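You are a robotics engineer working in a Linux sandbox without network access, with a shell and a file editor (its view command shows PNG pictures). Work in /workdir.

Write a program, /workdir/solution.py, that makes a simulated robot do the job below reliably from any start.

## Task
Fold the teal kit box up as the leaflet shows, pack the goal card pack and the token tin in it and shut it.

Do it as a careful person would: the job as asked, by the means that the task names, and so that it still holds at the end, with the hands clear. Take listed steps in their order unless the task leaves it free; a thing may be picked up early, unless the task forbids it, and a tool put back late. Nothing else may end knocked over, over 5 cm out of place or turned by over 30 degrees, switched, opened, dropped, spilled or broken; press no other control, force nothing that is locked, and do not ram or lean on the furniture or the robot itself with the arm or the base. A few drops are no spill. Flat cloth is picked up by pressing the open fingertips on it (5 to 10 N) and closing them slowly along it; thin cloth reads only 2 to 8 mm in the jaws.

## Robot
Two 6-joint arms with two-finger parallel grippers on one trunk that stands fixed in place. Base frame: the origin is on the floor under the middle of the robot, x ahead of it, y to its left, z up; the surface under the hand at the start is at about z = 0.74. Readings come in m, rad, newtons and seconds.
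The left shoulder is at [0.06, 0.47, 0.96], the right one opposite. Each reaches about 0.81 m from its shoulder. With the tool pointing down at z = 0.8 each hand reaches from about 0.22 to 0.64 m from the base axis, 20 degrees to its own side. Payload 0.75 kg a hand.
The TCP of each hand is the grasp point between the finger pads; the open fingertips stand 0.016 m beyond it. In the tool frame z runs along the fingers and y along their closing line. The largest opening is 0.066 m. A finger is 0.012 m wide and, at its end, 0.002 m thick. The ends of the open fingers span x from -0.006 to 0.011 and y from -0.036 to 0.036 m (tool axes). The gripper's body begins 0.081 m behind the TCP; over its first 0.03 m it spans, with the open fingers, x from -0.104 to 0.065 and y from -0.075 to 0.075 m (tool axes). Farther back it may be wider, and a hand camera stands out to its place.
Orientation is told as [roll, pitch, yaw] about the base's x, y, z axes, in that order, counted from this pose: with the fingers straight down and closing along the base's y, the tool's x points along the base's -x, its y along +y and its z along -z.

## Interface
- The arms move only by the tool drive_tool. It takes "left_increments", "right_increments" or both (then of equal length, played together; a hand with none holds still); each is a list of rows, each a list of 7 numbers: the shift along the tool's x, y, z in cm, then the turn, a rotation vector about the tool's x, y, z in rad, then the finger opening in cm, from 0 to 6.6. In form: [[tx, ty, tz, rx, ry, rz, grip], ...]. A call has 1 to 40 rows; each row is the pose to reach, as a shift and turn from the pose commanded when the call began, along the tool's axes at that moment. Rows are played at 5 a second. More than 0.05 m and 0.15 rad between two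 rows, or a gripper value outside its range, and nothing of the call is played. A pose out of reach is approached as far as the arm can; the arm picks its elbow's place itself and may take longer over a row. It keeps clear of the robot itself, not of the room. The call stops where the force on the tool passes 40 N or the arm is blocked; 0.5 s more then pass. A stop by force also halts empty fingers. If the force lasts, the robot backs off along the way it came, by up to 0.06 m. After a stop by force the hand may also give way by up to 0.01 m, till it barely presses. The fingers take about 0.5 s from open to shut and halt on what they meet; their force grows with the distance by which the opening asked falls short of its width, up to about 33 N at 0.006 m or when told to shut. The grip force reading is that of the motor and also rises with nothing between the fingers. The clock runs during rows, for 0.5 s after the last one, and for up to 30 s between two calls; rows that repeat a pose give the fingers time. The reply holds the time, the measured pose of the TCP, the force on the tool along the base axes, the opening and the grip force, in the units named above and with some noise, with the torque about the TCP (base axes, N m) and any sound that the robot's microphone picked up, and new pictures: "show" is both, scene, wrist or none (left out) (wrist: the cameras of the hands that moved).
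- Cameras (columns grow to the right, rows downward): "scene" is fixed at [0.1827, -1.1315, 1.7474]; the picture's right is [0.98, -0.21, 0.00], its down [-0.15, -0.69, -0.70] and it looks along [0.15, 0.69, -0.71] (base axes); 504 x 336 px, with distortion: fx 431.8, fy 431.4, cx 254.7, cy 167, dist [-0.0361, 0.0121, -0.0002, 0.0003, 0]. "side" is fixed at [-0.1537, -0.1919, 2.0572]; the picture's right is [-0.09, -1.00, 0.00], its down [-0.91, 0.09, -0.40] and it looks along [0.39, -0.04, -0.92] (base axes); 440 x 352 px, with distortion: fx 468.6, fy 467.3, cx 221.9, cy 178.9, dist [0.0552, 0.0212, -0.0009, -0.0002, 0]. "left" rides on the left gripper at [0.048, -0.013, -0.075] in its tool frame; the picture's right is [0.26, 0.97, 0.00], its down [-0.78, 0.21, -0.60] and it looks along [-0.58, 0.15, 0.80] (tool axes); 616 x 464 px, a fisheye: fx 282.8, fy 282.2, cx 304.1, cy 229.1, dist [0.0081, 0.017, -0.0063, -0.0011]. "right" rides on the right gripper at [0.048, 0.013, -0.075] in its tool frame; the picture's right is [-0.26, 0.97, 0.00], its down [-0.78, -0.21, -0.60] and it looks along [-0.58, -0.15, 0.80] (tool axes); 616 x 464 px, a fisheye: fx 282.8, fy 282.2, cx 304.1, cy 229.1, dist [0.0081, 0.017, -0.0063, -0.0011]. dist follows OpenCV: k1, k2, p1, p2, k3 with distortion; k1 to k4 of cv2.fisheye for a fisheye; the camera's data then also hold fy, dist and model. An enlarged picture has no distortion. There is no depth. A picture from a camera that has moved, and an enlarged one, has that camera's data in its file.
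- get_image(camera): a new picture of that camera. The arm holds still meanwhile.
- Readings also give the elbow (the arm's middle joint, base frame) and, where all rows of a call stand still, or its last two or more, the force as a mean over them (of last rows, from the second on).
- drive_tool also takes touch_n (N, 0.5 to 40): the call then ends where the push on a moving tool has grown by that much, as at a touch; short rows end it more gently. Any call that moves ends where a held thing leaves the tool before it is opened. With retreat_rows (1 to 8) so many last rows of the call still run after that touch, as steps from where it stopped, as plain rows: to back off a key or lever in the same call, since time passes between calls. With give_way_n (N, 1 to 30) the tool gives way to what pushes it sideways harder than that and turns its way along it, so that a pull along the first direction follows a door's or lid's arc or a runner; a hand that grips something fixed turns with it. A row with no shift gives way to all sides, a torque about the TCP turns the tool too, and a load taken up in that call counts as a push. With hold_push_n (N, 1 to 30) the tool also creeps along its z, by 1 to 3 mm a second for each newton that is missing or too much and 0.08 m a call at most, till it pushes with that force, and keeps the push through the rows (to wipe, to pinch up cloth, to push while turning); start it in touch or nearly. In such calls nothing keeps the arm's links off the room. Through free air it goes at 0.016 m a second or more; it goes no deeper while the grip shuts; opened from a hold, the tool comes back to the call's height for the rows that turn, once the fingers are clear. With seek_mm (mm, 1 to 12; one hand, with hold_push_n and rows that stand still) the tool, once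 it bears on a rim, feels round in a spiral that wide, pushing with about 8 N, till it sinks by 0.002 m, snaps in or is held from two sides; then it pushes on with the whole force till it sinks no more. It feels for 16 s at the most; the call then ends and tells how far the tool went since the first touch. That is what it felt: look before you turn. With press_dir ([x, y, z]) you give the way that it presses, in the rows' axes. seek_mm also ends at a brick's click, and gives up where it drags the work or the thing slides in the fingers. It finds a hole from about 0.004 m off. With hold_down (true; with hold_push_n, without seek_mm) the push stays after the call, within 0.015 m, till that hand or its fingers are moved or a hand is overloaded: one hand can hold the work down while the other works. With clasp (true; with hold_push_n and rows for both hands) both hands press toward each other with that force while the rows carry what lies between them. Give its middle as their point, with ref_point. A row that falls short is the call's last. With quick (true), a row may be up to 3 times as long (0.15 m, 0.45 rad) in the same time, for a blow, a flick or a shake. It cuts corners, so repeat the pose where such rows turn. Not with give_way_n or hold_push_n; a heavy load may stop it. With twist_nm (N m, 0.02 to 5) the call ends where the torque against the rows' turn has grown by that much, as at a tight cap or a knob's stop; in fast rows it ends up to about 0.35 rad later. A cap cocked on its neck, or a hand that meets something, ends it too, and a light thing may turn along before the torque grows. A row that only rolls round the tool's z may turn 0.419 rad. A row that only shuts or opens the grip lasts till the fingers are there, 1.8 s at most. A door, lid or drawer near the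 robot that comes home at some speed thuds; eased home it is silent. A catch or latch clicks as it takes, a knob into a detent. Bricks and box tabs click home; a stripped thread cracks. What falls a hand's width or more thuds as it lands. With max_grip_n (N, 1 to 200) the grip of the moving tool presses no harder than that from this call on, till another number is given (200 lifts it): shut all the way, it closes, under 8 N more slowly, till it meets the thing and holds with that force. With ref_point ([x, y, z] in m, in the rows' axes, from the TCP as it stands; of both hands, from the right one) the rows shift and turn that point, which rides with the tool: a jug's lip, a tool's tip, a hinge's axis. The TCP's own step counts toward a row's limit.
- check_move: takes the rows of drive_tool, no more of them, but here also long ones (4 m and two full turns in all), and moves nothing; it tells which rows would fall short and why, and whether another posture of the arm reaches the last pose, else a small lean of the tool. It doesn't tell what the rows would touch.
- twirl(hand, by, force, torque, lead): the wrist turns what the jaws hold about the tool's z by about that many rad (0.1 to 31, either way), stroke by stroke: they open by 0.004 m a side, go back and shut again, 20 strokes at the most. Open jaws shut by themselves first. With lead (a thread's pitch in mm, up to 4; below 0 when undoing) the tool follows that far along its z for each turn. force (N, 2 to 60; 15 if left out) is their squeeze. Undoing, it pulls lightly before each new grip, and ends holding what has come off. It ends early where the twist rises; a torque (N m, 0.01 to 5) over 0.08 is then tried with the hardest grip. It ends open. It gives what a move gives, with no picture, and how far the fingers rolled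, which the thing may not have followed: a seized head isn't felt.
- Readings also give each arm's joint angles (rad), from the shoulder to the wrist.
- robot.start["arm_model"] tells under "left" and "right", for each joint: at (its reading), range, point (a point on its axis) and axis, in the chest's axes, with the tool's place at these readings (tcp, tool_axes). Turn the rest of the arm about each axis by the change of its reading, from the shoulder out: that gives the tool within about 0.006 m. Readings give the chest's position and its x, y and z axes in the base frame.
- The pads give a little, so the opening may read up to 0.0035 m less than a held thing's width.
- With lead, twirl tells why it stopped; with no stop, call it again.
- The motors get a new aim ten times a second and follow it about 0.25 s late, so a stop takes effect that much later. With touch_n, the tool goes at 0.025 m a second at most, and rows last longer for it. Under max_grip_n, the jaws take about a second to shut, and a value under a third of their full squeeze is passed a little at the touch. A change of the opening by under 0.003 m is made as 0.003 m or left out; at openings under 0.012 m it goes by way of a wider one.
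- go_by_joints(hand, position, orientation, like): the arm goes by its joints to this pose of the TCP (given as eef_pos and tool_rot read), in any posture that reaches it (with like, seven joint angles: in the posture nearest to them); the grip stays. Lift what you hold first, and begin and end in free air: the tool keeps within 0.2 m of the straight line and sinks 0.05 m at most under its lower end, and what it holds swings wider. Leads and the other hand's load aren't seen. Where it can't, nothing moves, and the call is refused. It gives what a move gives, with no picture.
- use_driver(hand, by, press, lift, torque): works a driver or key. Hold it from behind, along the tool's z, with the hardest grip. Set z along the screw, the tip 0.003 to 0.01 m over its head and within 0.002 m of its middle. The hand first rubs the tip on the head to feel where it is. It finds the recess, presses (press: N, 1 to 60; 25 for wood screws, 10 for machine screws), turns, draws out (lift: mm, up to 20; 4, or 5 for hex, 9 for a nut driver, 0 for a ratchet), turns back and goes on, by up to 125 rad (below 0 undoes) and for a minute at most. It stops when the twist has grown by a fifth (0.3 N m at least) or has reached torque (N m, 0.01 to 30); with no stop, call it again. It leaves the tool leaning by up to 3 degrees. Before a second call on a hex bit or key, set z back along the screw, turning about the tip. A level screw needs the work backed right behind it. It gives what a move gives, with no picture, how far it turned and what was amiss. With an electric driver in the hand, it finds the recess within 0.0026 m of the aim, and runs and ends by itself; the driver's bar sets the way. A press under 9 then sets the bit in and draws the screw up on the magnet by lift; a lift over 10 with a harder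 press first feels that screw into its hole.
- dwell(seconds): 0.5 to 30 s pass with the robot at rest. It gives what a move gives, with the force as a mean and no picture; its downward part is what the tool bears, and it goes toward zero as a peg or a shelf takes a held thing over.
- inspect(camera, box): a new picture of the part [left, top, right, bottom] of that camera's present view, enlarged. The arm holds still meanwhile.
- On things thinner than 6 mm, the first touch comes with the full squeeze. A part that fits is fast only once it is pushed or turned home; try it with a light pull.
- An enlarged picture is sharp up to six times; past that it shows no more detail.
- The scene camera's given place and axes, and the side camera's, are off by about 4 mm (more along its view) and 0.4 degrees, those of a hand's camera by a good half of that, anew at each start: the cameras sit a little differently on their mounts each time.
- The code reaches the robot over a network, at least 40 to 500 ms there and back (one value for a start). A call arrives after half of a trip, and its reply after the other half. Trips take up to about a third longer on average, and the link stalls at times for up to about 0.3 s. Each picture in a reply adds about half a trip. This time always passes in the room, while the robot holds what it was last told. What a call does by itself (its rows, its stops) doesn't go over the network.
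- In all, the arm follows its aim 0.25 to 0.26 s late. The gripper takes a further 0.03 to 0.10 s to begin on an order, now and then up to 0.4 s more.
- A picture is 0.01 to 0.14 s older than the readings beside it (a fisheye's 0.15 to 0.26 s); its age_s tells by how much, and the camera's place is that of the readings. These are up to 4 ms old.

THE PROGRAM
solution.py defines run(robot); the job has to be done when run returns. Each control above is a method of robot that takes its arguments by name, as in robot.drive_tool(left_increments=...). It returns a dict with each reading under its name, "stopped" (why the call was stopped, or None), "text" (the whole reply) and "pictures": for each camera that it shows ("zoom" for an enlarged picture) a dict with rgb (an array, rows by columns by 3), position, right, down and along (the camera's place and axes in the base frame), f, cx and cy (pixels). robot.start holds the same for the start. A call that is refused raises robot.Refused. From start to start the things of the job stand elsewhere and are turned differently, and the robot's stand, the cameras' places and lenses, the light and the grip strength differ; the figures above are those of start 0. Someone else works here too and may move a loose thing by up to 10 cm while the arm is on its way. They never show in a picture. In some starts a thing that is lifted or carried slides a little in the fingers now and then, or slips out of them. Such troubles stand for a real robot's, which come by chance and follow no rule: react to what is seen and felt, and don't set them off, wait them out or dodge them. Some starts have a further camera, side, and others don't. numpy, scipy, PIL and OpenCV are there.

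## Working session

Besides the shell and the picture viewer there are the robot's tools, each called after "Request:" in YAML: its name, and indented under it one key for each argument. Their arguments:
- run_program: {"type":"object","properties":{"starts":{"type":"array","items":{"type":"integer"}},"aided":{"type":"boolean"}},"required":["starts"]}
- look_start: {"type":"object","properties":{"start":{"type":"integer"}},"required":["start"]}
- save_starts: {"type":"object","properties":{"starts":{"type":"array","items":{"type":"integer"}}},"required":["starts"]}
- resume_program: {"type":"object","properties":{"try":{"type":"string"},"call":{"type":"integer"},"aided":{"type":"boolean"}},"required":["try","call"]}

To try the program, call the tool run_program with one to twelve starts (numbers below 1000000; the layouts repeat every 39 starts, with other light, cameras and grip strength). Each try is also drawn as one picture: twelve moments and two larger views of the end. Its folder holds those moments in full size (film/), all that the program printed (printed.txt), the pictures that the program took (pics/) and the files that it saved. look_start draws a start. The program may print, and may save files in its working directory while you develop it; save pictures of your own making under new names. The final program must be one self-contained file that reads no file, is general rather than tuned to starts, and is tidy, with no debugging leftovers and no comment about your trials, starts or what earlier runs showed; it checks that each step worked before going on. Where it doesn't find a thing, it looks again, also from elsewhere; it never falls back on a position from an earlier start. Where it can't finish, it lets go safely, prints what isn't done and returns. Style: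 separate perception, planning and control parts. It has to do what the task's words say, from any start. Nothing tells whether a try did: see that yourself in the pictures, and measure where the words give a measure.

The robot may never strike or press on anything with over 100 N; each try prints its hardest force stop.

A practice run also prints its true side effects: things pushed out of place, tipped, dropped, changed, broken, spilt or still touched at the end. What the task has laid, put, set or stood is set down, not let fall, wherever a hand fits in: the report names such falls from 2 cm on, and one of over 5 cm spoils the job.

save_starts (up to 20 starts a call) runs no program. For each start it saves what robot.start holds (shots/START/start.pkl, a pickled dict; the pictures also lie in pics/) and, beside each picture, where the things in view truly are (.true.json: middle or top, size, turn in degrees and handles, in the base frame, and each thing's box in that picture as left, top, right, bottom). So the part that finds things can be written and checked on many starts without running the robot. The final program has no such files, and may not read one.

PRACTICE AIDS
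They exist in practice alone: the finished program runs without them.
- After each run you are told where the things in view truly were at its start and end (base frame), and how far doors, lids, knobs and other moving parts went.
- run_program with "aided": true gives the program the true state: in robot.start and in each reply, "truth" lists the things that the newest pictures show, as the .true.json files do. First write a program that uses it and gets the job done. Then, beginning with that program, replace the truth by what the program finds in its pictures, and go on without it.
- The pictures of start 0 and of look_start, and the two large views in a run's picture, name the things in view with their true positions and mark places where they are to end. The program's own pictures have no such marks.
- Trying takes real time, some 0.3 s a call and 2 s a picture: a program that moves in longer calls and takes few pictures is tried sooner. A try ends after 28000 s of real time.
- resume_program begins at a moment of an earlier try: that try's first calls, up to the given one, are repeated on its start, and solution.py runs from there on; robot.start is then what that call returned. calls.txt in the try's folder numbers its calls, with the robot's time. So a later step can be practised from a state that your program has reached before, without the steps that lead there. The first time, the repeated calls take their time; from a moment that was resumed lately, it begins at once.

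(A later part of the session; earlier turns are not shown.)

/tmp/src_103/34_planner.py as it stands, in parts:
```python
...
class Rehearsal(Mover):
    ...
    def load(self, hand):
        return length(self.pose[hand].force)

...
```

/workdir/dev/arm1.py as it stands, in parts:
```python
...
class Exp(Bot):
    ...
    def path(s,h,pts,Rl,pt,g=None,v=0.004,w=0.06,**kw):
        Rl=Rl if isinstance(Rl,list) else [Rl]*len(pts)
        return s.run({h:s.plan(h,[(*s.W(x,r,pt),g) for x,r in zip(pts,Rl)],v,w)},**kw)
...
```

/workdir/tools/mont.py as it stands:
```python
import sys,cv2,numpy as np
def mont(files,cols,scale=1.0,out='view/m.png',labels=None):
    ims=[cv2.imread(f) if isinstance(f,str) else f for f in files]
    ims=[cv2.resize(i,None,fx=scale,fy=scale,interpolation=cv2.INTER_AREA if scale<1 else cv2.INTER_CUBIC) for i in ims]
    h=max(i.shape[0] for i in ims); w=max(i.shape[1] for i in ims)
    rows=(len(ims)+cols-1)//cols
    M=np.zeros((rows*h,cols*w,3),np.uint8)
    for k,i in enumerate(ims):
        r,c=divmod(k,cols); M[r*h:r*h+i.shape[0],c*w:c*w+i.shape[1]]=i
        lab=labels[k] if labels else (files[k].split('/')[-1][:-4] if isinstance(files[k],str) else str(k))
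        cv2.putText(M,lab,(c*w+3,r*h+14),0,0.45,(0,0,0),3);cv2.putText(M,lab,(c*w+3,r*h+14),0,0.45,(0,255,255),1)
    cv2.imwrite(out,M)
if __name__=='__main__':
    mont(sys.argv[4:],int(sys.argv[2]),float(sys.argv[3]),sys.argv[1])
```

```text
truly, at the end (base frame, m): teal kit box middle [0.306, 0.041, 0.741], turned 0.0 degrees; goal card pack middle [0.332, 0.041, 0.752], turned -2.0 degrees; teal kit box inside top [0.306, 0.042, 0.743], turned 0.0 degrees; token tin middle [0.269, 0.043, 0.752], turned -101.0 degrees; teal kit box wall top middle [0.306, -0.028, 0.785], turned to 86.2 degrees (shut 90.0, open 0.0); teal kit box right front ear middle [0.363, -0.028, 0.763], turned to 89.5 degrees (shut 90.0, open 0.0); teal kit box front wall middle [0.306, -0.031, 0.763], turned to 89.3 degrees (shut 90.0, open 0.0); teal kit box inner wall middle [0.306, -0.024, 0.764], turned to 92.8 degrees (shut 90.0, open 0.0); teal kit box lid flap middle [0.306, -0.019, 0.761], turned to 84.0 degrees (shut 90.0, open 0.0); teal kit box lid middle [0.306, 0.048, 0.781], turned to 95.5 degrees (shut 90.0, open 0.0); teal kit box back wall middle [0.307, 0.113, 0.763], turned to 87.3 degrees (shut 90.0, open 0.0); teal kit box right back ear middle [0.366, 0.109, 0.763], turned to 89.3 degrees (shut 90.0, open 0.0); teal kit box left front ear middle [0.249, -0.027, 0.763], turned to 89.5 degrees (shut 90.0, open 0.0); teal kit box right lid wing middle [0.385, 0.045, 0.765], turned to 91.4 degrees (shut 90.0, open 0.0); teal kit box right side middle [0.39, 0.04, 0.763], turned to 89.7 degrees (shut 90.0, open 0.0); teal kit box left back ear middle [0.247, 0.11, 0.763], turned to 89.4 degrees (shut 90.0, open 0.0)
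truly, parts that move: teal kit box right front ear turns from 90 (shut) to 0 (open) degrees: -0 at the start, -20.6 to 150.2 on the way, 89.5 at the end; teal kit box inner wall turns from 90 (shut) to 0 (open) degrees: 0 at the start, 0 to 124.4 on the way, 92.8 at the end; teal kit box wall top turns from 90 (shut) to 0 (open) degrees: -0 at the start, -0.2 to 86.4 on the way, 86.2 at the end; teal kit box front wall turns from 90 (shut) to 0 (open) degrees: -0 at the start, -3.1 to 93.5 on the way, 89.3 at the end; teal kit box right side turns from 90 (shut) to 0 (open) degrees: 0 at the start, 0 to 144.7 on the way, 89.7 at the end; teal kit box back wall turns from 90 (shut) to 0 (open) degrees: -0 at the start, -1.8 to 90.6 on the way, 87.3 at the end; teal kit box lid turns from 90 (shut) to 0 (open) degrees: -0 at the start, -0 to 95.5 on the way, 95.5 at the end; teal kit box left lid wing turns from 90 (shut) to 0 (open) degrees: 0 at the start, 0 to 172 on the way, 93.9 at the end
The box is folded, packed and shut.

start 26: the program ran to its end; ended at 1093 s after 401 calls; force stops 0; side effects: none; picture: runs/103_start26/film.png
truly, at the start (base frame, m): teal kit box middle [0.284, -0.001, 0.741], turned -9.0 degrees; goal card pack middle [0.546, -0.029, 0.749], turned 137.0 degrees; teal kit box inside top [0.284, 0.001, 0.743], turned -9.0 degrees; token tin middle [0.55, 0.196, 0.749], turned 2.0 degrees; teal kit box right lid wing middle [0.407, 0.166, 0.741], turned to 0.0 degrees (shut 90.0, open 0.0); teal kit box lid middle [0.312, 0.178, 0.741], turned to 0.0 degrees (shut 90.0, open 0.0); teal kit box lid flap middle [0.324, 0.261, 0.741], turned to 0.0 degrees (shut 90.0, open 0.0); teal kit box right back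 ear middle [0.402, 0.074, 0.741], turned to 0.0 degrees (shut 90.0, open 0.0); teal kit box back wall middle [0.298, 0.091, 0.741], turned to -0.0 degrees (shut 90.0, open 0.0); teal kit box left lid wing middle [0.217, 0.195, 0.741], turned to 0.0 degrees (shut 90.0, open 0.0); teal kit box right front ear middle [0.374, -0.111, 0.741], turned to -0.0 degrees (shut 90.0, open 0.0); teal kit box inner wall middle [0.262, -0.142, 0.741], turned to 0.0 degrees (shut 90.0, open 0.0); teal kit box wall top middle [0.266, -0.118, 0.741], turned to -0.0 degrees (shut 90.0, open 0.0); teal kit box front wall middle [0.27, -0.093, 0.741], turned to -0.0 degrees (shut 90.0, open 0.0); teal kit box right side middle [0.389, -0.017, 0.741], turned to 0.0 degrees (shut 90.0, open 0.0); teal kit box left back ear middle [0.194, 0.106, 0.741], turned to 0.0 degrees (shut 90.0, open 0.0)
truly, at the end (base frame, m): teal kit box middle [0.304, 0.04, 0.741], turned 1.0 degrees; goal card pack middle [0.331, 0.045, 0.752], turned -180.0 degrees; teal kit box inside top [0.304, 0.042, 0.743], turned 1.0 degrees; token tin middle [0.261, 0.042, 0.752], turned -87.0 degrees; teal kit box wall top middle [0.304, -0.029, 0.785], turned to 82.0 degrees (shut 90.0, open 0.0); teal kit box right front ear middle [0.361, -0.028, 0.763], turned to 89.5 degrees (shut 90.0, open 0.0); teal kit box front wall middle [0.304, -0.032, 0.763], turned to 89.4 degrees (shut 90.0, open 0.0); teal kit box inner wall middle [0.304, -0.025, 0.764], turned to 97.0 degrees (shut 90.0, open 0.0); teal kit box lid flap middle [0.304, -0.02, 0.761], turned to 84.0 degrees (shut 90.0, open 0.0); teal kit box back wall middle [0.303, 0.113, 0.763], turned to 87.3 degrees (shut 90.0, open 0.0); teal kit box right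 back ear middle [0.363, 0.109, 0.763], turned to 89.3 degrees (shut 90.0, open 0.0); teal kit box lid middle [0.304, 0.047, 0.781], turned to 95.5 degrees (shut 90.0, open 0.0); teal kit box left front ear middle [0.247, -0.029, 0.763], turned to 89.5 degrees (shut 90.0, open 0.0); teal kit box left back ear middle [0.243, 0.108, 0.763], turned to 89.6 degrees (shut 90.0, open 0.0); teal kit box right side middle [0.388, 0.041, 0.763], turned to 89.7 degrees (shut 90.0, open 0.0); teal kit box right lid wing middle [0.383, 0.046, 0.765], turned to 89.8 degrees (shut 90.0, open 0.0)
truly, parts that move: teal kit box right lid wing turns from 90 (shut) to 0 (open) degrees: 0 at the start, 0 to 172 on the way, 89.8 at the end; teal kit box lid turns from 90 (shut) to 0 (open) degrees: 0 at the start, 0 to 95.5 on the way, 95.5 at the end; teal kit box lid flap turns from 90 (shut) to 0 (open) degrees: 0 at the start, 0 to 129.6 on the way, 84 at the end; teal kit box right back ear turns from 90 (shut) to 0 (open) degrees: 0 at the start, -18.9 to 160.8 on the way, 89.3 at the end; teal kit box back wall turns from 90 (shut) to 0 (open) degrees: -0 at the start, -2.4 to 90.6 on the way, 87.3 at the end; teal kit box left lid wing turns from 90 (shut) to 0 (open) degrees: 0 at the start, 0 to 170.1 on the way, 87.5 at the end; teal kit box right front ear turns from 90 (shut) to 0 (open) degrees: -0 at the start, -19.1 to 149.4 on the way, 89.5 at the end; teal kit box inner wall turns from 90 (shut) to 0 (open) degrees: 0 at the start, 0 to 124.4 on the way, 97 at the end
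The box is folded, packed and shut.

start 27: the program ran to its end; ended at 1132 s after 390 calls; force stops 0; side effects: none; picture: runs/103_start27/film.png
truly, at the start (base frame, m): teal kit box middle [0.276, -0.12, 0.741], turned 12.0 degrees; goal card pack middle [0.539, -0.046, 0.749], turned -1.0 degrees; teal kit box inside top [0.276, -0.118, 0.743], turned 12.0 degrees; token tin middle [0.536, 0.087, 0.749], turned 47.0 degrees; teal kit box right lid wing middle [0.332, 0.08, 0.741], turned to 0.0 degrees (shut 90.0, open 0.0); teal kit box right back ear middle [0.36, -0.007, 0.741], turned to 0.0 degrees (shut 90.0, open 0.0); teal kit box lid middle [0.238, 0.058, 0.741], turned to -0.0 degrees (shut 90.0, open 0.0); teal kit box lid flap middle [0.221, 0.139, 0.741], turned to 0.0 degrees (shut 90.0, open 0.0); teal kit box back wall middle [0.257, -0.028, 0.741], turned to -0.0 degrees (shut 90.0, open 0.0); teal kit box right side middle [0.379, -0.098, 0.741], turned to 0.0 degrees (shut 90.0, open 0.0); teal kit box wall top middle [0.301, -0.235, 0.741], turned to -0.0 degrees (shut 90.0, open 0.0); teal kit box right front ear middle [0.399, -0.191, 0.741], turned to -0.0 degrees (shut 90.0, open 0.0); teal kit box front wall middle [0.295, -0.211, 0.741], turned to -0.0 degrees (shut 90.0, open 0.0); teal kit box inner wall middle [0.306, -0.259, 0.741], turned to 0.0 degrees (shut 90.0, open 0.0); teal kit box left lid wing middle [0.144, 0.041, 0.741], turned to 0.0 degrees (shut 90.0, open 0.0); teal kit box left back ear middle [0.154, -0.051, 0.741], turned to 0.0 degrees (shut 90.0, open 0.0)
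truly, at the end (base frame, m): teal kit box middle [0.305, 0.038, 0.741], turned -1.0 degrees; goal card pack middle [0.33, 0.035, 0.752], turned -1.0 degrees; teal kit box inside top [0.305, 0.04, 0.743], turned -1.0 degrees; token tin middle [0.266, 0.04, 0.752], turned -160.0 degrees; teal kit box wall top middle [0.304, -0.03, 0.785], turned to 79.8 degrees (shut 90.0, open 0.0); teal kit box right front ear middle [0.361, -0.032, 0.763], turned to 89.5 degrees (shut 90.0, open 0.0); teal kit box front wall middle [0.304, -0.034, 0.763], turned to 89.4 degrees (shut 90.0, open 0.0); teal kit box inner wall middle [0.304, -0.027, 0.765], turned to 99.1 degrees (shut 90.0, open 0.0); teal kit box lid flap middle [0.304, -0.022, 0.761], turned to 84.1 degrees (shut 90.0, open 0.0); teal kit box back wall middle [0.307, 0.111, 0.763], turned to 87.3 degrees (shut 90.0, open 0.0); teal kit box right back ear middle [0.367, 0.105, 0.763], turned to 89.3 degrees (shut 90.0, open 0.0); teal kit box lid middle [0.306, 0.045, 0.781], turned to 95.5 degrees (shut 90.0, open 0.0); teal kit box left front ear middle [0.247, -0.029, 0.763], turned to 89.5 degrees (shut 90.0, open 0.0); teal kit box right side middle [0.389, 0.036, 0.763], turned to 89.7 degrees (shut 90.0, open 0.0); teal kit box right lid wing middle [0.385, 0.041, 0.765], turned to 89.8 degrees (shut 90.0, open 0.0); teal kit box left back ear middle [0.247, 0.108, 0.763], turned to 89.6 degrees (shut 90.0, open 0.0)
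truly, parts that move: teal kit box right lid wing turns from 90 (shut) to 0 (open) degrees: 0 at the start, 0 to 172 on the way, 89.8 at the end; teal kit box right back ear turns from 90 (shut) to 0 (open) degrees: 0 at the start, -24.2 to 160.9 on the way, 89.3 at the end; teal kit box lid turns from 90 (shut) to 0 (open) degrees: -0 at the start, -0 to 95.5 on the way, 95.5 at the end; teal kit box lid flap turns from 90 (shut) to 0 (open) degrees: 0 at the start, 0 to 128.2 on the way, 84.1 at the end; teal kit box back wall turns from 90 (shut) to 0 (open) degrees: -0 at the start, -1.6 to 90.6 on the way, 87.3 at the end; teal kit box right side turns from 90 (shut) to 0 (open) degrees: 0 at the start, 0 to 144.5 on the way, 89.7 at the end; teal kit box wall top turns from 90 (shut) to 0 (open) degrees: -0 at the start, -0.1 to 80.1 on the way, 79.8 at the end; teal kit box right front ear turns from 90 (shut) to 0 (open) degrees: -0 at the start, -21.2 to 149.8 on the way, 89.5 at the end
Trying again: the fingers haven't got the token tin alone
The box is folded, packed and shut.

start 28: the program ran to its end; ended at 1208 s after 405 calls; force stops 0; side effects: none; picture: runs/103_start28/film.png
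truly, at the start (base frame, m): teal kit box middle [0.35, -0.076, 0.741], turned 4.0 degrees; goal card pack middle [0.618, -0.114, 0.749], turned 38.0 degrees; teal kit box inside top [0.35, -0.074, 0.743], turned 4.0 degrees; token tin middle [0.531, 0.094, 0.749], turned 140.0 degrees; teal kit box inner wall middle [0.359, -0.218, 0.741], turned to 0.0 degrees (shut 90.0, open 0.0); teal kit box wall top middle [0.357, -0.194, 0.741], turned to -0.0 degrees (shut 90.0, open 0.0); teal kit box front wall middle [0.356, -0.169, 0.741], turned to -0.0 degrees (shut 90.0, open 0.0); teal kit box lid middle [0.339, 0.105, 0.741], turned to -0.0 degrees (shut 90.0, open 0.0); teal kit box left front ear middle [0.251, -0.177, 0.741], turned to -0.0 degrees (shut 90.0, open 0.0); teal kit box right front ear middle [0.461, -0.164, 0.741], turned to -0.0 degrees (shut 90.0, open 0.0); teal kit box lid flap middle [0.334, 0.189, 0.741], turned to 0.0 degrees (shut 90.0, open 0.0); teal kit box left lid wing middle [0.243, 0.102, 0.741], turned to 0.0 degrees (shut 90.0, open 0.0); teal kit box back wall middle [0.344, 0.017, 0.741], turned to -0.0 degrees (shut 90.0, open 0.0); teal kit box right lid wing middle [0.434, 0.114, 0.741], turned to 0.0 degrees (shut 90.0, open 0.0); teal kit box left back ear middle [0.239, 0.01, 0.741], turned to 0.0 degrees (shut 90.0, open 0.0); teal kit box left side middle [0.244, -0.082, 0.741], turned to 0.0 degrees (shut 90.0, open 0.0)
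truly, at the end (base frame, m): teal kit box middle [0.338, -0.018, 0.741], turned 0.0 degrees; goal card pack middle [0.36, -0.018, 0.752], turned 3.0 degrees; teal kit box inside top [0.338, -0.016, 0.743], turned 0.0 degrees; token tin middle [0.304, -0.014, 0.752], turned 140.0 degrees; teal kit box wall top middle [0.338, -0.087, 0.785], turned to 88.4 degrees (shut 90.0, open 0.0); teal kit box right front ear middle [0.395, -0.087, 0.763], turned to 89.5 degrees (shut 90.0, open 0.0); teal kit box front wall middle [0.338, -0.09, 0.763], turned to 89.3 degrees (shut 90.0, open 0.0); teal kit box inner wall middle [0.338, -0.083, 0.764], turned to 90.7 degrees (shut 90.0, open 0.0); teal kit box lid flap middle [0.338, -0.078, 0.761], turned to 84.1 degrees (shut 90.0, open 0.0); teal kit box right back ear middle [0.399, 0.05, 0.763], turned to 89.3 degrees (shut 90.0, open 0.0); teal kit box back wall middle [0.339, 0.055, 0.763], turned to 87.3 degrees (shut 90.0, open 0.0); teal kit box lid middle [0.338, -0.011, 0.781], turned to 95.5 degrees (shut 90.0, open 0.0); teal kit box left front ear middle [0.281, -0.086, 0.763], turned to 89.5 degrees (shut 90.0, open 0.0); teal kit box right lid wing middle [0.418, -0.013, 0.765], turned to 91.3 degrees (shut 90.0, open 0.0); teal kit box right side middle [0.423, -0.019, 0.763], turned to 89.7 degrees (shut 90.0, open 0.0); teal kit box left back ear middle [0.279, 0.051, 0.763], turned to 89.4 degrees (shut 90.0, open 0.0)
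truly, parts that move: teal kit box inner wall turns from 90 (shut) to 0 (open) degrees: 0 at the start, 0 to 124.6 on the way, 90.7 at the end; teal kit box wall top turns from 90 (shut) to 0 (open) degrees: -0 at the start, -0.2 to 90 on the way, 88.4 at the end; teal kit box front wall turns from 90 (shut) to 0 (open) degrees: -0 at the start, -1.2 to 91.8 on the way, 89.3 at the end; teal kit box lid turns from 90 (shut) to 0 (open) degrees: -0 at the start, -0 to 95.5 on the way, 95.5 at the end; teal kit box left front ear turns from 90 (shut) to 0 (open) degrees: -0 at the start, -16 to 146.5 on the way, 89.5 at the end; teal kit box right front ear turns from 90 (shut) to 0 (open) degrees: -0 at the start, -23 to 152.3 on the way, 89.5 at the end; teal kit box lid flap turns from 90 (shut) to 0 (open) degrees: 0 at the start, 0 to 129.5 on the way, 84.1 at the end; teal kit box left lid wing turns from 90 (shut) to 0 (open) degrees: 0 at the start, 0 to 172 on the way, 91.7 at the end
The box is folded, packed and shut.

start 29: the program ran to its end; ended at 1216 s after 389 calls; force stops 0; side effects: none; picture: runs/103_start29/film.png
truly, at the start (base frame, m): teal kit box middle [0.371, 0.003, 0.741], turned -16.0 degrees; goal card pack middle [0.572, 0.067, 0.749], turned 110.0 degrees; teal kit box inside top [0.372, 0.005, 0.743], turned -16.0 degrees; token tin middle [0.54, -0.092, 0.749], turned -26.0 degrees; teal kit box inner wall middle [0.331, -0.134, 0.741], turned to 0.0 degrees (shut 90.0, open 0.0); teal kit box left back ear middle [0.297, 0.122, 0.741], turned to 0.0 degrees (shut 90.0, open 0.0); teal kit box wall top middle [0.338, -0.11, 0.741], turned to -0.0 degrees (shut 90.0, open 0.0); teal kit box left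 lid wing middle [0.332, 0.207, 0.741], turned to 0.0 degrees (shut 90.0, open 0.0); teal kit box front wall middle [0.345, -0.086, 0.741], turned to -0.0 degrees (shut 90.0, open 0.0); teal kit box back wall middle [0.398, 0.093, 0.741], turned to -0.0 degrees (shut 90.0, open 0.0); teal kit box lid middle [0.423, 0.177, 0.741], turned to -0.0 degrees (shut 90.0, open 0.0); teal kit box left front ear middle [0.243, -0.058, 0.741], turned to -0.0 degrees (shut 90.0, open 0.0); teal kit box left side middle [0.27, 0.033, 0.741], turned to 0.0 degrees (shut 90.0, open 0.0); teal kit box right front ear middle [0.446, -0.118, 0.741], turned to -0.0 degrees (shut 90.0, open 0.0); teal kit box lid flap middle [0.446, 0.257, 0.741], turned to 0.0 degrees (shut 90.0, open 0.0); teal kit box right lid wing middle [0.515, 0.152, 0.741], turned to 0.0 degrees (shut 90.0, open 0.0)
truly, at the end (base frame, m): teal kit box middle [0.309, 0.041, 0.741], turned 0.0 degrees; goal card pack middle [0.339, 0.041, 0.752], turned 180.0 degrees; teal kit box inside top [0.309, 0.042, 0.743], turned 0.0 degrees; token tin middle [0.27, 0.04, 0.752], turned 93.0 degrees; teal kit box wall top middle [0.309, -0.028, 0.785], turned to 81.9 degrees (shut 90.0, open 0.0); teal kit box right front ear middle [0.366, -0.027, 0.763], turned to 89.5 degrees (shut 90.0, open 0.0); teal kit box front wall middle [0.309, -0.031, 0.763], turned to 89.4 degrees (shut 90.0, open 0.0); teal kit box inner wall middle [0.309, -0.024, 0.764], turned to 97.1 degrees (shut 90.0, open 0.0); teal kit box lid flap middle [0.309, -0.02, 0.761], turned to 84.0 degrees (shut 90.0, open 0.0); teal kit box lid middle [0.308, 0.048, 0.781], turned to 95.5 degrees (shut 90.0, open 0.0); teal kit box back wall middle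 [0.308, 0.113, 0.763], turned to 87.3 degrees (shut 90.0, open 0.0); teal kit box right back ear middle [0.368, 0.109, 0.763], turned to 89.4 degrees (shut 90.0, open 0.0); teal kit box left front ear middle [0.252, -0.028, 0.763], turned to 89.5 degrees (shut 90.0, open 0.0); teal kit box right lid wing middle [0.387, 0.046, 0.765], turned to 93.7 degrees (shut 90.0, open 0.0); teal kit box right side middle [0.392, 0.041, 0.763], turned to 90.1 degrees (shut 90.0, open 0.0); teal kit box left back ear middle [0.248, 0.109, 0.763], turned to 89.5 degrees (shut 90.0, open 0.0)
truly, parts that move: teal kit box inner wall turns from 90 (shut) to 0 (open) degrees: 0 at the start, 0 to 125 on the way, 97.1 at the end; teal kit box left back ear turns from 90 (shut) to 0 (open) degrees: 0 at the start, -22.2 to 161.1 on the way, 89.5 at the end; teal kit box wall top turns from 90 (shut) to 0 (open) degrees: -0 at the start, -0.1 to 82.8 on the way, 81.9 at the end; teal kit box left lid wing turns from 90 (shut) to 0 (open) degrees: 0 at the start, 0 to 172 on the way, 95.8 at the end; teal kit box front wall turns from 90 (shut) to 0 (open) degrees: -0 at the start, -2.4 to 92.3 on the way, 89.4 at the end; teal kit box back wall turns from 90 (shut) to 0 (open) degrees: -0 at the start, -1.6 to 90.6 on the way, 87.3 at the end; teal kit box lid turns from 90 (shut) to 0 (open) degrees: -0 at the start, -0 to 95.5 on the way, 95.5 at the end; teal kit box left front ear turns from 90 (shut) to 0 (open) degrees: -0 at the start, -16.4 to 150.1 on the way, 89.5 at the end
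The box is folded, packed and shut.
```

```bash
cd /workdir; cmp solution.py runs/103_start20/solution.py && echo same; ls runs/103_start24/film | tr '\n' ' '; echo; for s in 20 21 22 23 24 25 26 27 28 29; do echo -n "$s: "; grep "dwell" runs/103_start$s/calls.txt | tr '\n' ';'; ls runs/103_start$s/pics/*.png | wc -l; done; ls runs/103_start24/pics | tail -6; cat runs/103_start24/pics/$(ls runs/103_start24/pics | grep json | tail -1) | head -c 700
python3 - <<'E'
import sys,glob,cv2; sys.path.insert(0,'/workdir/tools'); from mont import mont
fs=[sorted(glob.glob(f'/workdir/runs/103_start{s}/pics/*_left.png'),key=lambda f:int(f.split('/')[-1].split('_')[0]))[-1] for s in range(20,30)]
mont(fs,5,0.5,'/workdir/view/m.png',[str(s) for s in range(20,30)])
E
```

```text
same
00_0s.png 01_55s.png 02_94s.png 03_143s.png 04_206s.png 05_289s.png 06_450s.png 07_631s.png 08_825s.png 09_970s.png 10_1136s.png 11_1289s.png 
20: 208
21: 214
22: 350 953.5 s dwell;226
23: 220
24: 337 949.3 s dwell;256
25: 226
26: 267 705.3 s dwell;220
27: 354 1024.3 s dwell;216
28: 226
29: 214
510_right.json
510_right.png
511_left.json
511_left.png
511_right.json
511_right.png
{"position": [0.2806, -0.08, 1.0417], "right": [0.2221, 0.9747, 0.0239], "down": [0.6666, -0.1697, 0.7257], "along": [0.7115, -0.1453, -0.6875], "f": 282.8, "cx": 304.1, "cy": 229.1, "fy": 282.2, "dist": [0.0081, 0.017, -0.0063, -0.0011], "model": "fisheye", "age_s": 0.183}
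```

View /workdir/view/m.png

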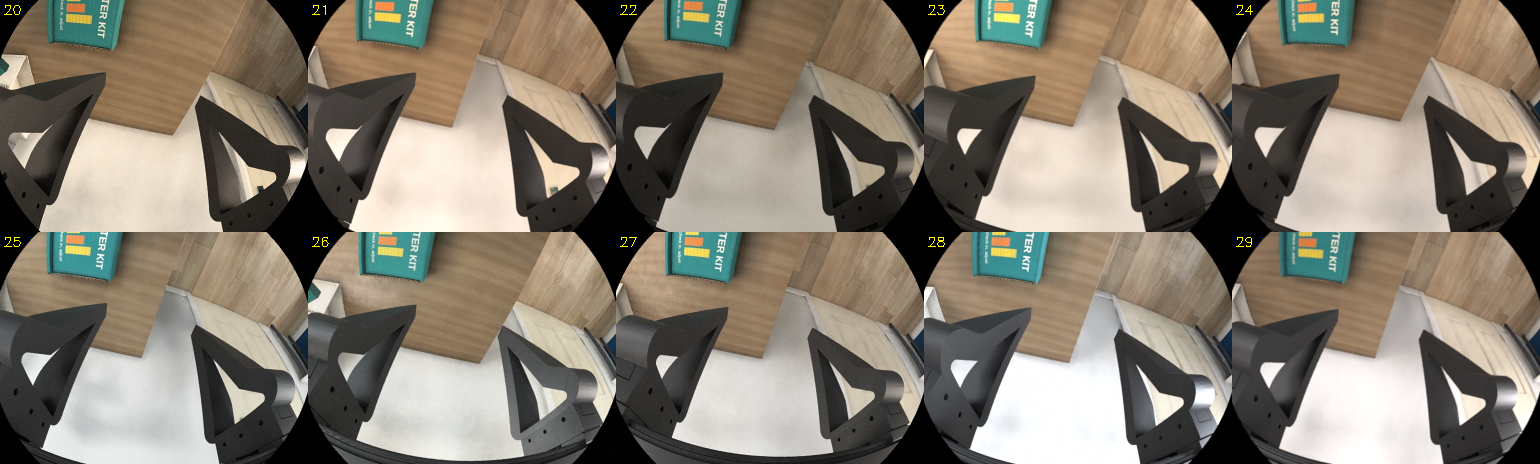

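```bash
cd /workdir && for s in 22:350 24:337 27:354; do d=runs/103_start${s%:*}; n=${s#*:}; echo == $s; sed -n "$((n-9)),$((n+1))p" $d/calls.txt | tr '\n' ';'; echo; done; python3 - <<'E'
import glob,json,numpy as np
for s in (22,24,27):
    fs=sorted(glob.glob(f'/workdir/runs/103_start{s}/pics/*.json'),key=lambda f:int(f.split('/')[-1].split('_')[0]))
    print(s,' '.join('%s:z%d'%(f.split('/')[-1][:5],json.load(open(f))['position'][2]*1000) for f in fs[-75:]))
E
```

```text
== 22:350
341 921.1 s drive_tool;342 928.7 s drive_tool;343 932.9 s drive_tool;344 934.9 s drive_tool;345 939.8 s drive_tool;346 942.0 s drive_tool;347 943.8 s drive_tool;348 949.4 s drive_tool;349 952.4 s drive_tool;350 953.5 s dwell;351 954.9 s drive_tool;
== 24:337
328 935.5 s drive_tool;329 936.5 s drive_tool;330 937.6 s drive_tool;331 938.6 s drive_tool;332 939.6 s drive_tool;333 941.3 s drive_tool;334 943.3 s drive_tool;335 946.2 s drive_tool;336 948.2 s drive_tool;337 949.3 s dwell;338 951.4 s drive_tool;
== 27:354
345 995.1 s drive_tool;346 1000.3 s drive_tool;347 1002.4 s drive_tool;348 1005.9 s drive_tool;349 1010.8 s drive_tool;350 1013.2 s drive_tool;351 1015.1 s drive_tool;352 1019.9 s drive_tool;353 1023.0 s drive_tool;354 1024.3 s dwell;355 1025.8 s drive_tool;
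22 311_l:z1061 312_l:z1045 312_r:z1041 313_l:z1053 313_r:z927 317_l:z1061 317_r:z1056 319_l:z1046 319_r:z1041 320_r:z935 320_l:z968 336_l:z1060 336_r:z1056 337_r:z1040 337_l:z1045 339_r:z929 339_l:z1053 343_l:z1061 343_r:z1054 344_l:z1046 344_r:z1040 345_l:z968 345_r:z935 358_r:z1055 358_l:z1060 359_l:z1047 359_r:z1040 360_r:z934 360_l:z967 374_l:z1060 374_r:z1054 375_r:z1040 375_l:z1044 376_l:z899 376_r:z959 387_r:z1070 387_l:z1076 388_r:z1057 388_l:z1061 389_l:z1073 389_r:z938 394_r:z1077 394_l:z1079 395_l:z1065 395_r:z1061 396_r:z883 396_l:z1073 406_r:z1078 406_l:z1080 407_l:z1065 407_r:z1062 409_r:z1068 409_l:z891 416_l:z1079 416_r:z1076 417_l:z1063 417_r:z1061 418_l:z910 418_r:z1067 426_r:z1075 426_l:z1079 427_l:z1064 427_r:z1061 428_l:z900 428_r:z1067 435_r:z1075 435_l:z1078 436_l:z1063 436_r:z1061 437_r:z960 437_l:z993 456_r:z1056 456_l:z1059 457_l:z1044 457_r:z1041
24 368_l:z1052 369_r:z1041 369_l:z1041 370_r:z927 370_l:z1047 375_r:z1055 375_l:z1052 376_l:z1040 376_r:z1041 377_l:z961 377_r:z931 394_r:z1055 394_l:z1054 395_l:z1041 395_r:z1040 396_r:z927 396_l:z1049 401_r:z1054 401_l:z1053 402_l:z1038 402_r:z1041 403_r:z931 403_l:z962 416_l:z1053 416_r:z1055 417_l:z1042 417_r:z1041 419_l:z962 419_r:z929 433_r:z1054 433_l:z1054 434_l:z1040 434_r:z1041 435_r:z926 435_l:z1048 439_l:z1053 439_r:z1054 441_r:z1040 441_l:z1039 442_l:z892 442_r:z957 453_l:z1072 453_r:z1073 454_r:z1059 454_l:z1059 455_l:z1069 455_r:z907 460_r:z1075 460_l:z1075 461_l:z1061 461_r:z1061 462_r:z913 462_l:z1069 470_l:z1074 470_r:z1075 471_l:z1060 471_r:z1061 472_r:z890 472_l:z1069 480_r:z1075 480_l:z1074 481_l:z1062 481_r:z1062 482_r:z928 482_l:z1068 489_l:z1073 489_r:z1074 490_r:z1061 490_l:z1059 491_l:z988 491_r:z958 510_r:z1054 510_l:z1052 511_r:z1041 511_l:z1038
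27 296_l:z1042 298_r:z930 298_l:z961 312_l:z1053 312_r:z1055 314_r:z1039 314_l:z1043 315_r:z925 315_l:z1048 319_l:z1054 319_r:z1054 320_r:z1039 320_l:z1042 321_l:z962 321_r:z931 334_r:z1054 334_l:z1055 335_l:z1042 335_r:z1039 336_l:z960 336_r:z931 349_r:z1054 349_l:z1054 350_r:z1040 350_l:z1041 351_l:z893 351_r:z955 363_l:z1071 363_r:z1071 364_r:z1057 364_l:z1059 365_l:z1066 365_r:z934 369_r:z1074 369_l:z1072 370_r:z1058 370_l:z1060 371_r:z887 371_l:z1068 379_l:z1073 379_r:z1074 380_l:z1061 380_r:z1059 381_l:z1067 381_r:z910 388_r:z1075 388_l:z1073 390_l:z1061 390_r:z1058 391_r:z1067 391_l:z925 398_l:z1074 398_r:z1073 399_l:z1060 399_r:z1058 400_l:z1058 400_r:z1056 401_r:z1067 401_l:z897 412_l:z1073 412_r:z1075 413_r:z1061 413_l:z1061 414_l:z922 414_r:z1069 422_l:z1073 422_r:z1074 424_r:z1061 424_l:z1061 425_l:z986 425_r:z959 443_r:z1055 443_l:z1052 444_r:z1041 444_l:z1040
```

```bash
cd /workdir && cat src/20_camera.py src/24_calib.py src/26_scene.py src/36_views.py
```

```text
# ======================================================================================
# Perception
# ======================================================================================

class Calibration:
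    """Errors of an arm's joint readings (6), of its camera's mount (3 + 3) and of its foot (3).

    It also keeps the table's colour as that camera sees it.
    """

    SPREAD = np.repeat([0.02, 0.05, 3.0, 0.005, 2.5], 3)

    def __init__(self, hand, start):
        self.hand = hand
        self.errors = np.zeros(len(self.SPREAD))
        self.wood = np.ones(3)
        tcp, axes = tool_pose(start, hand)
        place, camera_axes = self.stated(start["pictures"][hand])
        self.mount = (place - tcp) @ axes, axes.T @ camera_axes

    @staticmethod
    def stated(picture):
        axes = np.array([picture["right"], picture["down"], picture["along"]]).T
        return 1000 * np.array(picture["position"]), Rotation.from_matrix(axes).as_matrix()

    def joints(self, picture):
        """The joint readings at which a picture was taken."""
        place, camera_axes = self.stated(picture)
        axes = camera_axes @ self.mount[1].T
        return inverse(self.hand, place - axes @ self.mount[0], axes)

    def tool(self, joints):
        """The true TCP and tool axes at given joint readings."""
        tcp, axes, _, _ = forward(self.hand, joints + self.errors[:6])
        return tcp + self.errors[12:], axes

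    def readings(self, tcp, axes):
        """The joint readings at which the tool truly has this pose."""
        return inverse(self.hand, tcp - self.errors[12:], axes) - self.errors[:6]

    def camera(self, joints):
        """The camera's true place and axes."""
        tcp, axes = self.tool(joints)
        return tcp + axes @ (self.mount[0] + self.errors[6:9]), axes @ rotation(self.errors[9:12]) @ self.mount[1]


class View:
    """A picture of a hand's fisheye camera with its colour maps."""

    def __init__(self, picture, calibration):
        self.hand, self.wood = calibration.hand, calibration.wood
        self.joints = calibration.joints(picture)
        self.place, self.axes = calibration.camera(self.joints)
        self.focal = vec(picture["f"], picture["fy"])
        self.centre = vec(picture["cx"], picture["cy"])
        self.distortion = picture["dist"]
        self.rgb = rgb = cv2.GaussianBlur(np.asarray(picture["rgb"], np.float32), (0, 0), 0.7)
        self.contrast = (rgb[..., 1] + rgb[..., 2]) / 2 - rgb[..., 0]
        self.teal = self.contrast / (rgb.mean(-1) + 12)
        self.known = self.unobstructed(calibration)
        self.cover = self.known * np.where(self.teal > 0.25, 1, -2).astype(np.float32)

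    def unobstructed(self, calibration):
        """1 where neither the camera's own open fingers nor other dark robot parts are in the way."""
        light = self.rgb.max(-1)
        dark = (light < 0.55 * np.median(light[:len(light) // 2])) & (self.teal < 0.25)
        blocked = cv2.morphologyEx(dark.astype(np.uint8), cv2.MORPH_OPEN, np.ones((9, 9), np.uint8))
        place, axes = calibration.mount[0] + calibration.errors[6:9], calibration.mount[1]
        for finger in fingers(OPEN):
            ribs = np.linspace(finger[:4], finger[4:] + (finger[4:] - finger[:4]) * 0.3, 12).reshape(-1, 3)
            hull = cv2.convexHull(self.pixels((ribs - place) @ axes).astype(np.int32))
            cv2.fillConvexPoly(blocked, hull, 1)
            cv2.polylines(blocked, [hull], True, 1, 12)
        return 1 - cv2.dilate(blocked, np.ones((7, 7), np.uint8)).astype(np.float32)

    def pixels(self, points):
        """Pixels of points that are given in the camera's own axes."""
        radius = np.hypot(points[..., 0], points[..., 1]) + 1e-9
        angle = np.arctan2(radius, points[..., 2])
        bent = angle * np.polyval([*self.distortion[::-1], 1], np.minimum(angle, 1.4) ** 2)
        return points[..., :2] * (bent / radius)[..., None] * self.focal + self.centre

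    def project(self, points):
        return self.pixels((points - self.place) @ self.axes)

    @staticmethod
    def read(image, pixels, order=1):
        return map_coordinates(image, [pixels[..., 1], pixels[..., 0]], order=order)


def sight_blank(view, blank, search):
    """Where a camera is in the frame of the flat blank, with a weight for that pose; None if unclear."""
    if search:
        blank = locate_box([view], blank, 60, 14)
    reaches = (16, 10, 6, 4, 2, 2) if search else (8, 5, 3, 2, 2)
    fit = fit_box([view], blank, np.full(len(blank.state), 1e-3), reaches, (30, 0.1))
    if fit.matched.sum() < 70:
        return None
    lever = np.cross(np.eye(3), 110 * view.axes[:, 2]).T
    wobble = np.block([[0.5 * np.eye(3), 0.002 * lever], [np.zeros((3, 3)), 0.002 * np.eye(3)]])
    noise = 0.4 * np.linalg.inv(fit.information + 1e-6 * np.eye(6)) + wobble @ wobble.T
    return blank.to_own(view.place), blank.axes.T @ view.axes, np.linalg.inv(np.linalg.cholesky(noise))


def calibrate(pictures, calibrations, blank):
    """Fit both arms' calibrations and the place of the flat blank to pictures of it.

    Returns the blank and the share of the pictures that agree with the result.
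    """
    spread = np.tile(Calibration.SPREAD, 2)

    def misfits(values, sightings):
        box, rows = Box(values[:3]), []
        calibrations[LEFT].errors, calibrations[RIGHT].errors = values[3:].reshape(2, -1)
        for hand, joints, place, axes, weight in sightings:
            model_place, model_axes = calibrations[hand].camera(joints)
            rows.append(weight @ np.r_[box.to_base(place) - model_place,
                                       rotation_vector(box.axes @ axes @ model_axes.T)])
        return np.r_[np.ravel(rows), values[3:] / spread]

    values = np.r_[blank.place, calibrations[LEFT].errors, calibrations[RIGHT].errors]
    for search in (True, False):
        views = (View(picture, calibrations[hand]) for hand, picture in pictures)
        sightings = [(view.hand, view.joints, *seen) for view in views if (seen := sight_blank(view, blank, search))]
        for loss, scale in (("soft_l1", 3), ("cauchy", 4)):
            values = least_squares(misfits, values, x_scale=np.r_[5, 5, 1, spread], loss=loss, f_scale=scale,
                                   args=(sightings,), max_nfev=25).x
        blank = Box(values[:3])
        sizes = length(misfits(values, sightings)[:6 * len(sightings)].reshape(-1, 6))
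    return blank, (sizes < 7).sum() / len(pictures)


def plane(xs, ys, height=0.0):
    x, y = np.meshgrid(xs, ys, indexing="ij")
    return np.dstack([x, y, np.full(x.shape, TABLE + height)])


def colours(view, points):
    """The colours at points in the base frame; NaN where the camera doesn't see them."""
    pixels = view.project(points)
    rgb = np.stack([view.read(view.rgb[..., k], pixels) for k in range(3)], -1) + 1
    return np.where(view.read(view.known, pixels)[..., None] > 0.99, rgb, np.nan)


def wood_colour(views, blank):
    """The table's colour round the blank."""
    points = plane(*[np.arange(-150, 151, 6) + c for c in blank.place[:2]])
    rgb = np.vstack([colours(view, points).reshape(-1, 3) for view in views])
    return np.median(rgb[rgb[:, 0] > rgb[:, 1]], 0)


def find_room(views, blank):
    """Find where the wooden top gives way to the wall and to the leaflet, which are bluer."""
    xs, ys = np.arange(220, 820, 3.0), np.arange(-500, 460, 3.0)
    points, votes = plane(xs, ys), 0
    for view in views:
        rgb = colours(view, points) / view.wood
        votes = votes + np.nan_to_num(np.sign(1.18 * rgb[..., 0] - rgb[..., 2]))
    covered = cKDTree(blank.footprint()).query(points)[0] < 12
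    wood = np.where(covered, 0, np.sign(votes)) + 0.05

    def border(steps, profile):
        return steps[np.cumsum(profile).argmax()] + 1.5 * np.sign(steps[1] - steps[0])

    def band(steps, low, high):
        return (steps > low) & (steps < high)

    middle = blank.place[1]
    far = border(xs, wood[:, band(ys, middle - 10, middle + 120)].mean(1))
    left, right = ys > middle, ys < middle + 50
    end = border(ys[left], wood[band(xs, far - 70, far - 15)].mean(0)[left])
    edge = border(ys[right][::-1], wood[band(xs, far - 190, far - 90)].mean(0)[right][::-1])
    foot = border(xs, wood[:, band(ys, edge - 110, edge - 15)].mean(1))
    return Room(far, end, foot, edge)


def thing_colour(view, thing):
    """How much each pixel looks like the tin's yellow top or the orange pack, from 0 to 1."""
    red, green, blue = np.moveaxis((view.rgb + 1) / view.wood, -1, 0)
    if thing.round:
        like = np.minimum((0.22 + 0.64 * green / red - blue / green) / 0.16, (green / red - 0.9) / 0.08)
        like = np.minimum(like, (1.6 - green / red) / 0.15)
    else:
        glaring = np.minimum((1.87 - green / red - blue / green) / 0.16, (view.rgb[..., 0] - 225) / 20)
        like = np.maximum((0.9 - green / red) / 0.16, np.minimum(glaring, (1.0 - green / red) / 0.06))
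    like = np.clip(np.minimum(like, (view.rgb[..., 0] - 35) / 20), 0, 1).astype(np.float32)
    return cv2.morphologyEx(like, cv2.MORPH_CLOSE, np.ones((7, 7), np.uint8))


def spot_thing(views, maps, thing, xs, ys):
    """The place in a region at which the pictures show the most of the thing's colour."""
    points = plane(xs, ys, thing.base + THING_HEIGHT)
    pixels = [view.project(points) for view in views]
    seen = sum(view.read(view.known, p) for view, p in zip(views, pixels))
    colour = sum(view.read(view.known * like, p) for view, like, p in zip(views, maps, pixels))
    share = cv2.GaussianBlur(colour, (0, 0), 4) / (cv2.GaussianBlur(seen, (0, 0), 4) + 0.25)
    return points.reshape(-1, 3)[share.argmax(), :2]


def rim_agreement(view, like, thing, places, width, box):
    """For each place, the sum of the colour steps across the thing's outline, and the weight of what is in view."""
    inner, outer = (thing.rim(inset + 3 * thing.round) for inset in (width, -width))
    on_edge = np.abs(inner / (*(thing.half - width), np.inf)) > 0.999
    facing = outer - inner if thing.round else np.sign(inner) * on_edge
    inner, outer, facing = (points @ about(2, -places[:, 2]) for points in (inner, outer, facing))
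    shift = np.c_[places[:, :2], np.full(len(places), TABLE)][:, None]
    if not thing.round:
        shift = shift - THING_HEIGHT * UP * (((view.place - inner - shift) * facing).sum(-1, keepdims=True) > 0)
    inner, outer = inner + shift, outer + shift
    middle = inner[len(inner) // 2]
    clear = ~hidden(middle, -1, view.place, *box.frames())
    inner, outer = view.project(inner), view.project(outer)
    weight = view.read(view.known, inner) * view.read(view.known, outer) * clear
    return (weight * (view.read(like, inner) - view.read(like, outer))).sum(1), weight.sum(1)


def find_thing(views, thing, box, room, near=None, least=0.55):
    """Find a thing on the table or in the box, or only near its last place; None if too little of its rim shows."""
    maps = [thing_colour(view, thing) for view in views]
    if near:
        xs, ys = (np.arange(-near, near + 1, 3.0) + c for c in thing.place[:2])
    else:
        xs, ys = np.arange(170, room.far, 3.0), np.arange(-560, room.end, 3.0)
    place = vec(*spot_thing(views, maps, thing, xs, ys), 0)
    on_box = thing.moved(place, 0).distance(box.points()).min() < -1
    thing = thing.moved(place, CARD * on_box)
    for step, reach, turn, count, width in ((6, 6, 15, 6, 6), (2, 3, 4, 3, 4), (0.7, 3, 1.3, 3, 3)):
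        shifts = np.arange(-reach, reach + 1) * step
        turns = [0] if thing.round else np.arange(-count, count + 1) * turn
        places = place + np.array(list(product(shifts, shifts, turns)))
        steps, weights = np.sum([rim_agreement(view, like, thing, places, width, box)
                                 for view, like in zip(views, maps)], 0)
        best = (steps - 0.4 * weights).argmax()
        place = places[best]
    return thing.moved(place) if steps[best] > least * weights[best] and weights[best] > 28 else None
GROUND = Box()

# Shifts from the left hand's lookout, and its heading, pitch and roll, for the pictures that calibrate it.
SURVEY = [((-10, 10, -85), (0, 0, -50)), ((-20, 0, -105), (30, 10, -25)), ((-10, 20, -75), (-15, -20, 0)),
          ((10, 40, -85), (-70, -5, 0)), ((0, 20, -75), (-90, 45, 0)), ((0, 20, -45), (-125, 15, 0)),
          ((-40, 0, -105), (-20, 25, 0)), ((0, 0, 0), (0, 0, 0))]

# Pitches of the hands, and their shifts outward, from which they look for a thing that isn't seen.
SEARCH = [(12, 60), (-22, 0), (-22, 110), (-9, 220), (12, 170), (-35, 50)]


def lookouts(box, shift=(0, 0, 0), angles=(0, 0, 0)):
    """Waypoints in the base frame from which the hands' cameras see the box; the right mirrors the left."""
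    x, z = np.clip(box.place[0], 290, 400), max(215, box.outline()[:, 2].max() - TABLE + 55)
    nearest, ways = SHOULDER[LEFT][1] - np.sqrt(585 ** 2 - z ** 2 - (x - SHOULDER[LEFT][0]) ** 2), {}
    for hand, s, aside in ((LEFT, 1, 150), (RIGHT, -1, 110)):
        at = vec(x, max(s * box.place[1] + aside, nearest), z) + shift
        ways[hand] = Way(at * (1, s, 1), attitude(*vec(*angles) * (s, 1, s)), TIP, OPEN, FREE)
    return ways


def nodding(box, pitch, outward=0):
    """The lookouts, with the hands pitched about their wrists."""
    return lookouts(box, (216 * sin(pitch), outward, 0), (0, pitch, 0))


def aside(box, hand, work):
    """Where an idle hand waits, in the frame of the work."""
    way = lookouts(box)[hand]
    at = GROUND.to_base((310, 320 * np.sign(SHOULDER[hand][1]), way.at[2]))
    return way._replace(at=work.to_own(at), axes=work.axes.T @ way.axes)
```

```bash
cd /workdir && grep -n '#\|"""' src/10_models.py src/22_tracker.py | cut -c1-190; grep -n -i -E "trial|start [0-9]|run [0-9]|debug|todo|earlier run|truth|aided|pickle" solution.py; grep -n "print(" solution.py
```

```text
src/10_models.py:1:# ======================================================================================
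src/10_models.py:2:# Models: the box, the things to pack, the arms and the grippers
src/10_models.py:3:# ======================================================================================
src/10_models.py:16:    """The flat blank, parents first; outlines run counter-clockwise."""
src/10_models.py:55:    """The hinges between the floor and a panel."""
src/10_models.py:60:    """Outward normals and offsets of an outline's convex hull."""
src/10_models.py:72:    """How far points of a panel's plane lie outside its outline."""
src/10_models.py:78:    """The hinge on which a point of a panel's outline lies, or -1 on a cut edge."""
src/10_models.py:87:    """Rows of (panel, u, v, du, dv, hinge) along the outlines and of (panel, u, v) on the faces."""
src/10_models.py:106:    """Something with a frame on the table, at a place (x, y, yaw)."""
src/10_models.py:126:    """Place and hinge angles of the box."""
src/10_models.py:151:        """Whether the inner wall is down behind the front wall; nothing else keeps that upright."""
src/10_models.py:155:        """Whether the lid is so far down that its flap is inside."""
src/10_models.py:159:        """The angles of the hinges that a rolled front wall holds, and of those inside a shut box."""
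src/10_models.py:174:        """Points of the table that lie under the box."""
src/10_models.py:179:        """For each panel, the turn and shift from the flat blank to the base frame."""
src/10_models.py:190:        """Samples in the middle of the card, in the base frame."""
src/10_models.py:204:    """Distance from a region, given how far a point lies beyond each of its faces."""
src/10_models.py:210:    """The table's far edge (x) and left end (y), and the foot (x) and left edge (y) of the leaning leaflet."""
src/10_models.py:213:        """How much room points in the base frame have to spare."""
src/10_models.py:223:        """How far points lie inside the table's outline."""
src/10_models.py:228:    """How much room commanded points have from the part of its body that the robot keeps its hands off."""
src/10_models.py:233:    """A flat thing with rounded corners, lying at some height; it is gripped across its own x axis."""
src/10_models.py:243:        """The thing after the box that it lies in has moved."""
src/10_models.py:253:        """Points round the top face in its own frame."""
src/10_models.py:276:    """TCP, tool axes, and a point on and the direction of each joint's axis."""
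src/10_models.py:287:    """Joint angles (elbow up, wrist unflipped) for one pose or a stack of poses."""
src/10_models.py:302:    """The TCP and the tool axes as a reply reads them."""
src/22_tracker.py:5:    """Which points another panel hides from the eye."""
src/22_tracker.py:15:    """Where the picture may step from teal to something else: panel, point, pixel, and normal away from the teal.
src/22_tracker.py:18:    """
src/22_tracker.py:37:    """Along each normal, the offset of the nearest step from teal to not teal, and whether there is one."""
src/22_tracker.py:56:    """Fit the box's state, and small errors of each view's place, to the teal outlines."""
src/22_tracker.py:97:    """Coarse search for the place at which the box covers the most teal and the least table."""
src/22_tracker.py:116:    """Of the places where the box should be seen, the share that is teal."""
src/22_tracker.py:122:    """The pixels that the box covers."""
src/22_tracker.py:133:    """Of the pixels that are teal or covered by the box, the share that is both."""
src/22_tracker.py:139:    """The edges that are found on the panels beyond some hinges, less the area where box and teal differ."""
src/22_tracker.py:151:    """Set a hinge to the angle that agrees best with the pictures; a pull holds it back."""
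src/22_tracker.py:163:    """Measure the lid of a shut box by the angle at which both hands' cameras agree on its print."""
src/22_tracker.py:181:    """Try the loose hinges at any angle, and the free folds as if they had been knocked."""
src/22_tracker.py:191:    """Find the box round a guess; where the front wall is among the loose hinges, it may not be rolled at all."""
656:               key=lambda trial: agreement(views, trial, [hinge]) - pull * abs(trial[hinge] - box[hinge]))
669:    def likeness(trial):
670:        points, prints, counts = trial.points(grid) + MID * UP, np.zeros((2, len(grid))), np.zeros((2, len(grid)))
699:    found = [refine_box(views, locate_box(views, trial, 126, 28), (8, 5, 3)) for trial in guesses]
259:    def footprint(self):
774:    covered = cKDTree(blank.footprint()).query(points)[0] < 12
1633:            low = np.vstack([rehearsal.work.footprint(), self.low])
1747:            if thing.distance(box.footprint()).min() < -8:
1779:        clouds = [box.footprint()]
2209:            print(f"Trying again: {trouble}")
2439:        print("The box is folded, packed and shut.")
2441:        print(f"Giving up: {trouble}. Not done: {', '.join(stage.name for stage in STAGES[job.finished:])}.")
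```

```bash
cd /workdir && A=runs/103_start22/pics; B=runs/103_start27/pics; C=runs/103_start24/pics; python3 tools/mont.py view/m.png 4 0.6 $A/388_right.png $A/389_right.png $A/395_right.png $A/396_right.png $B/390_left.png $B/391_left.png $B/400_left.png $B/401_left.png $C/402_left.png $C/403_left.png $C/417_left.png $C/419_left.png
```

```text
(no output)
```

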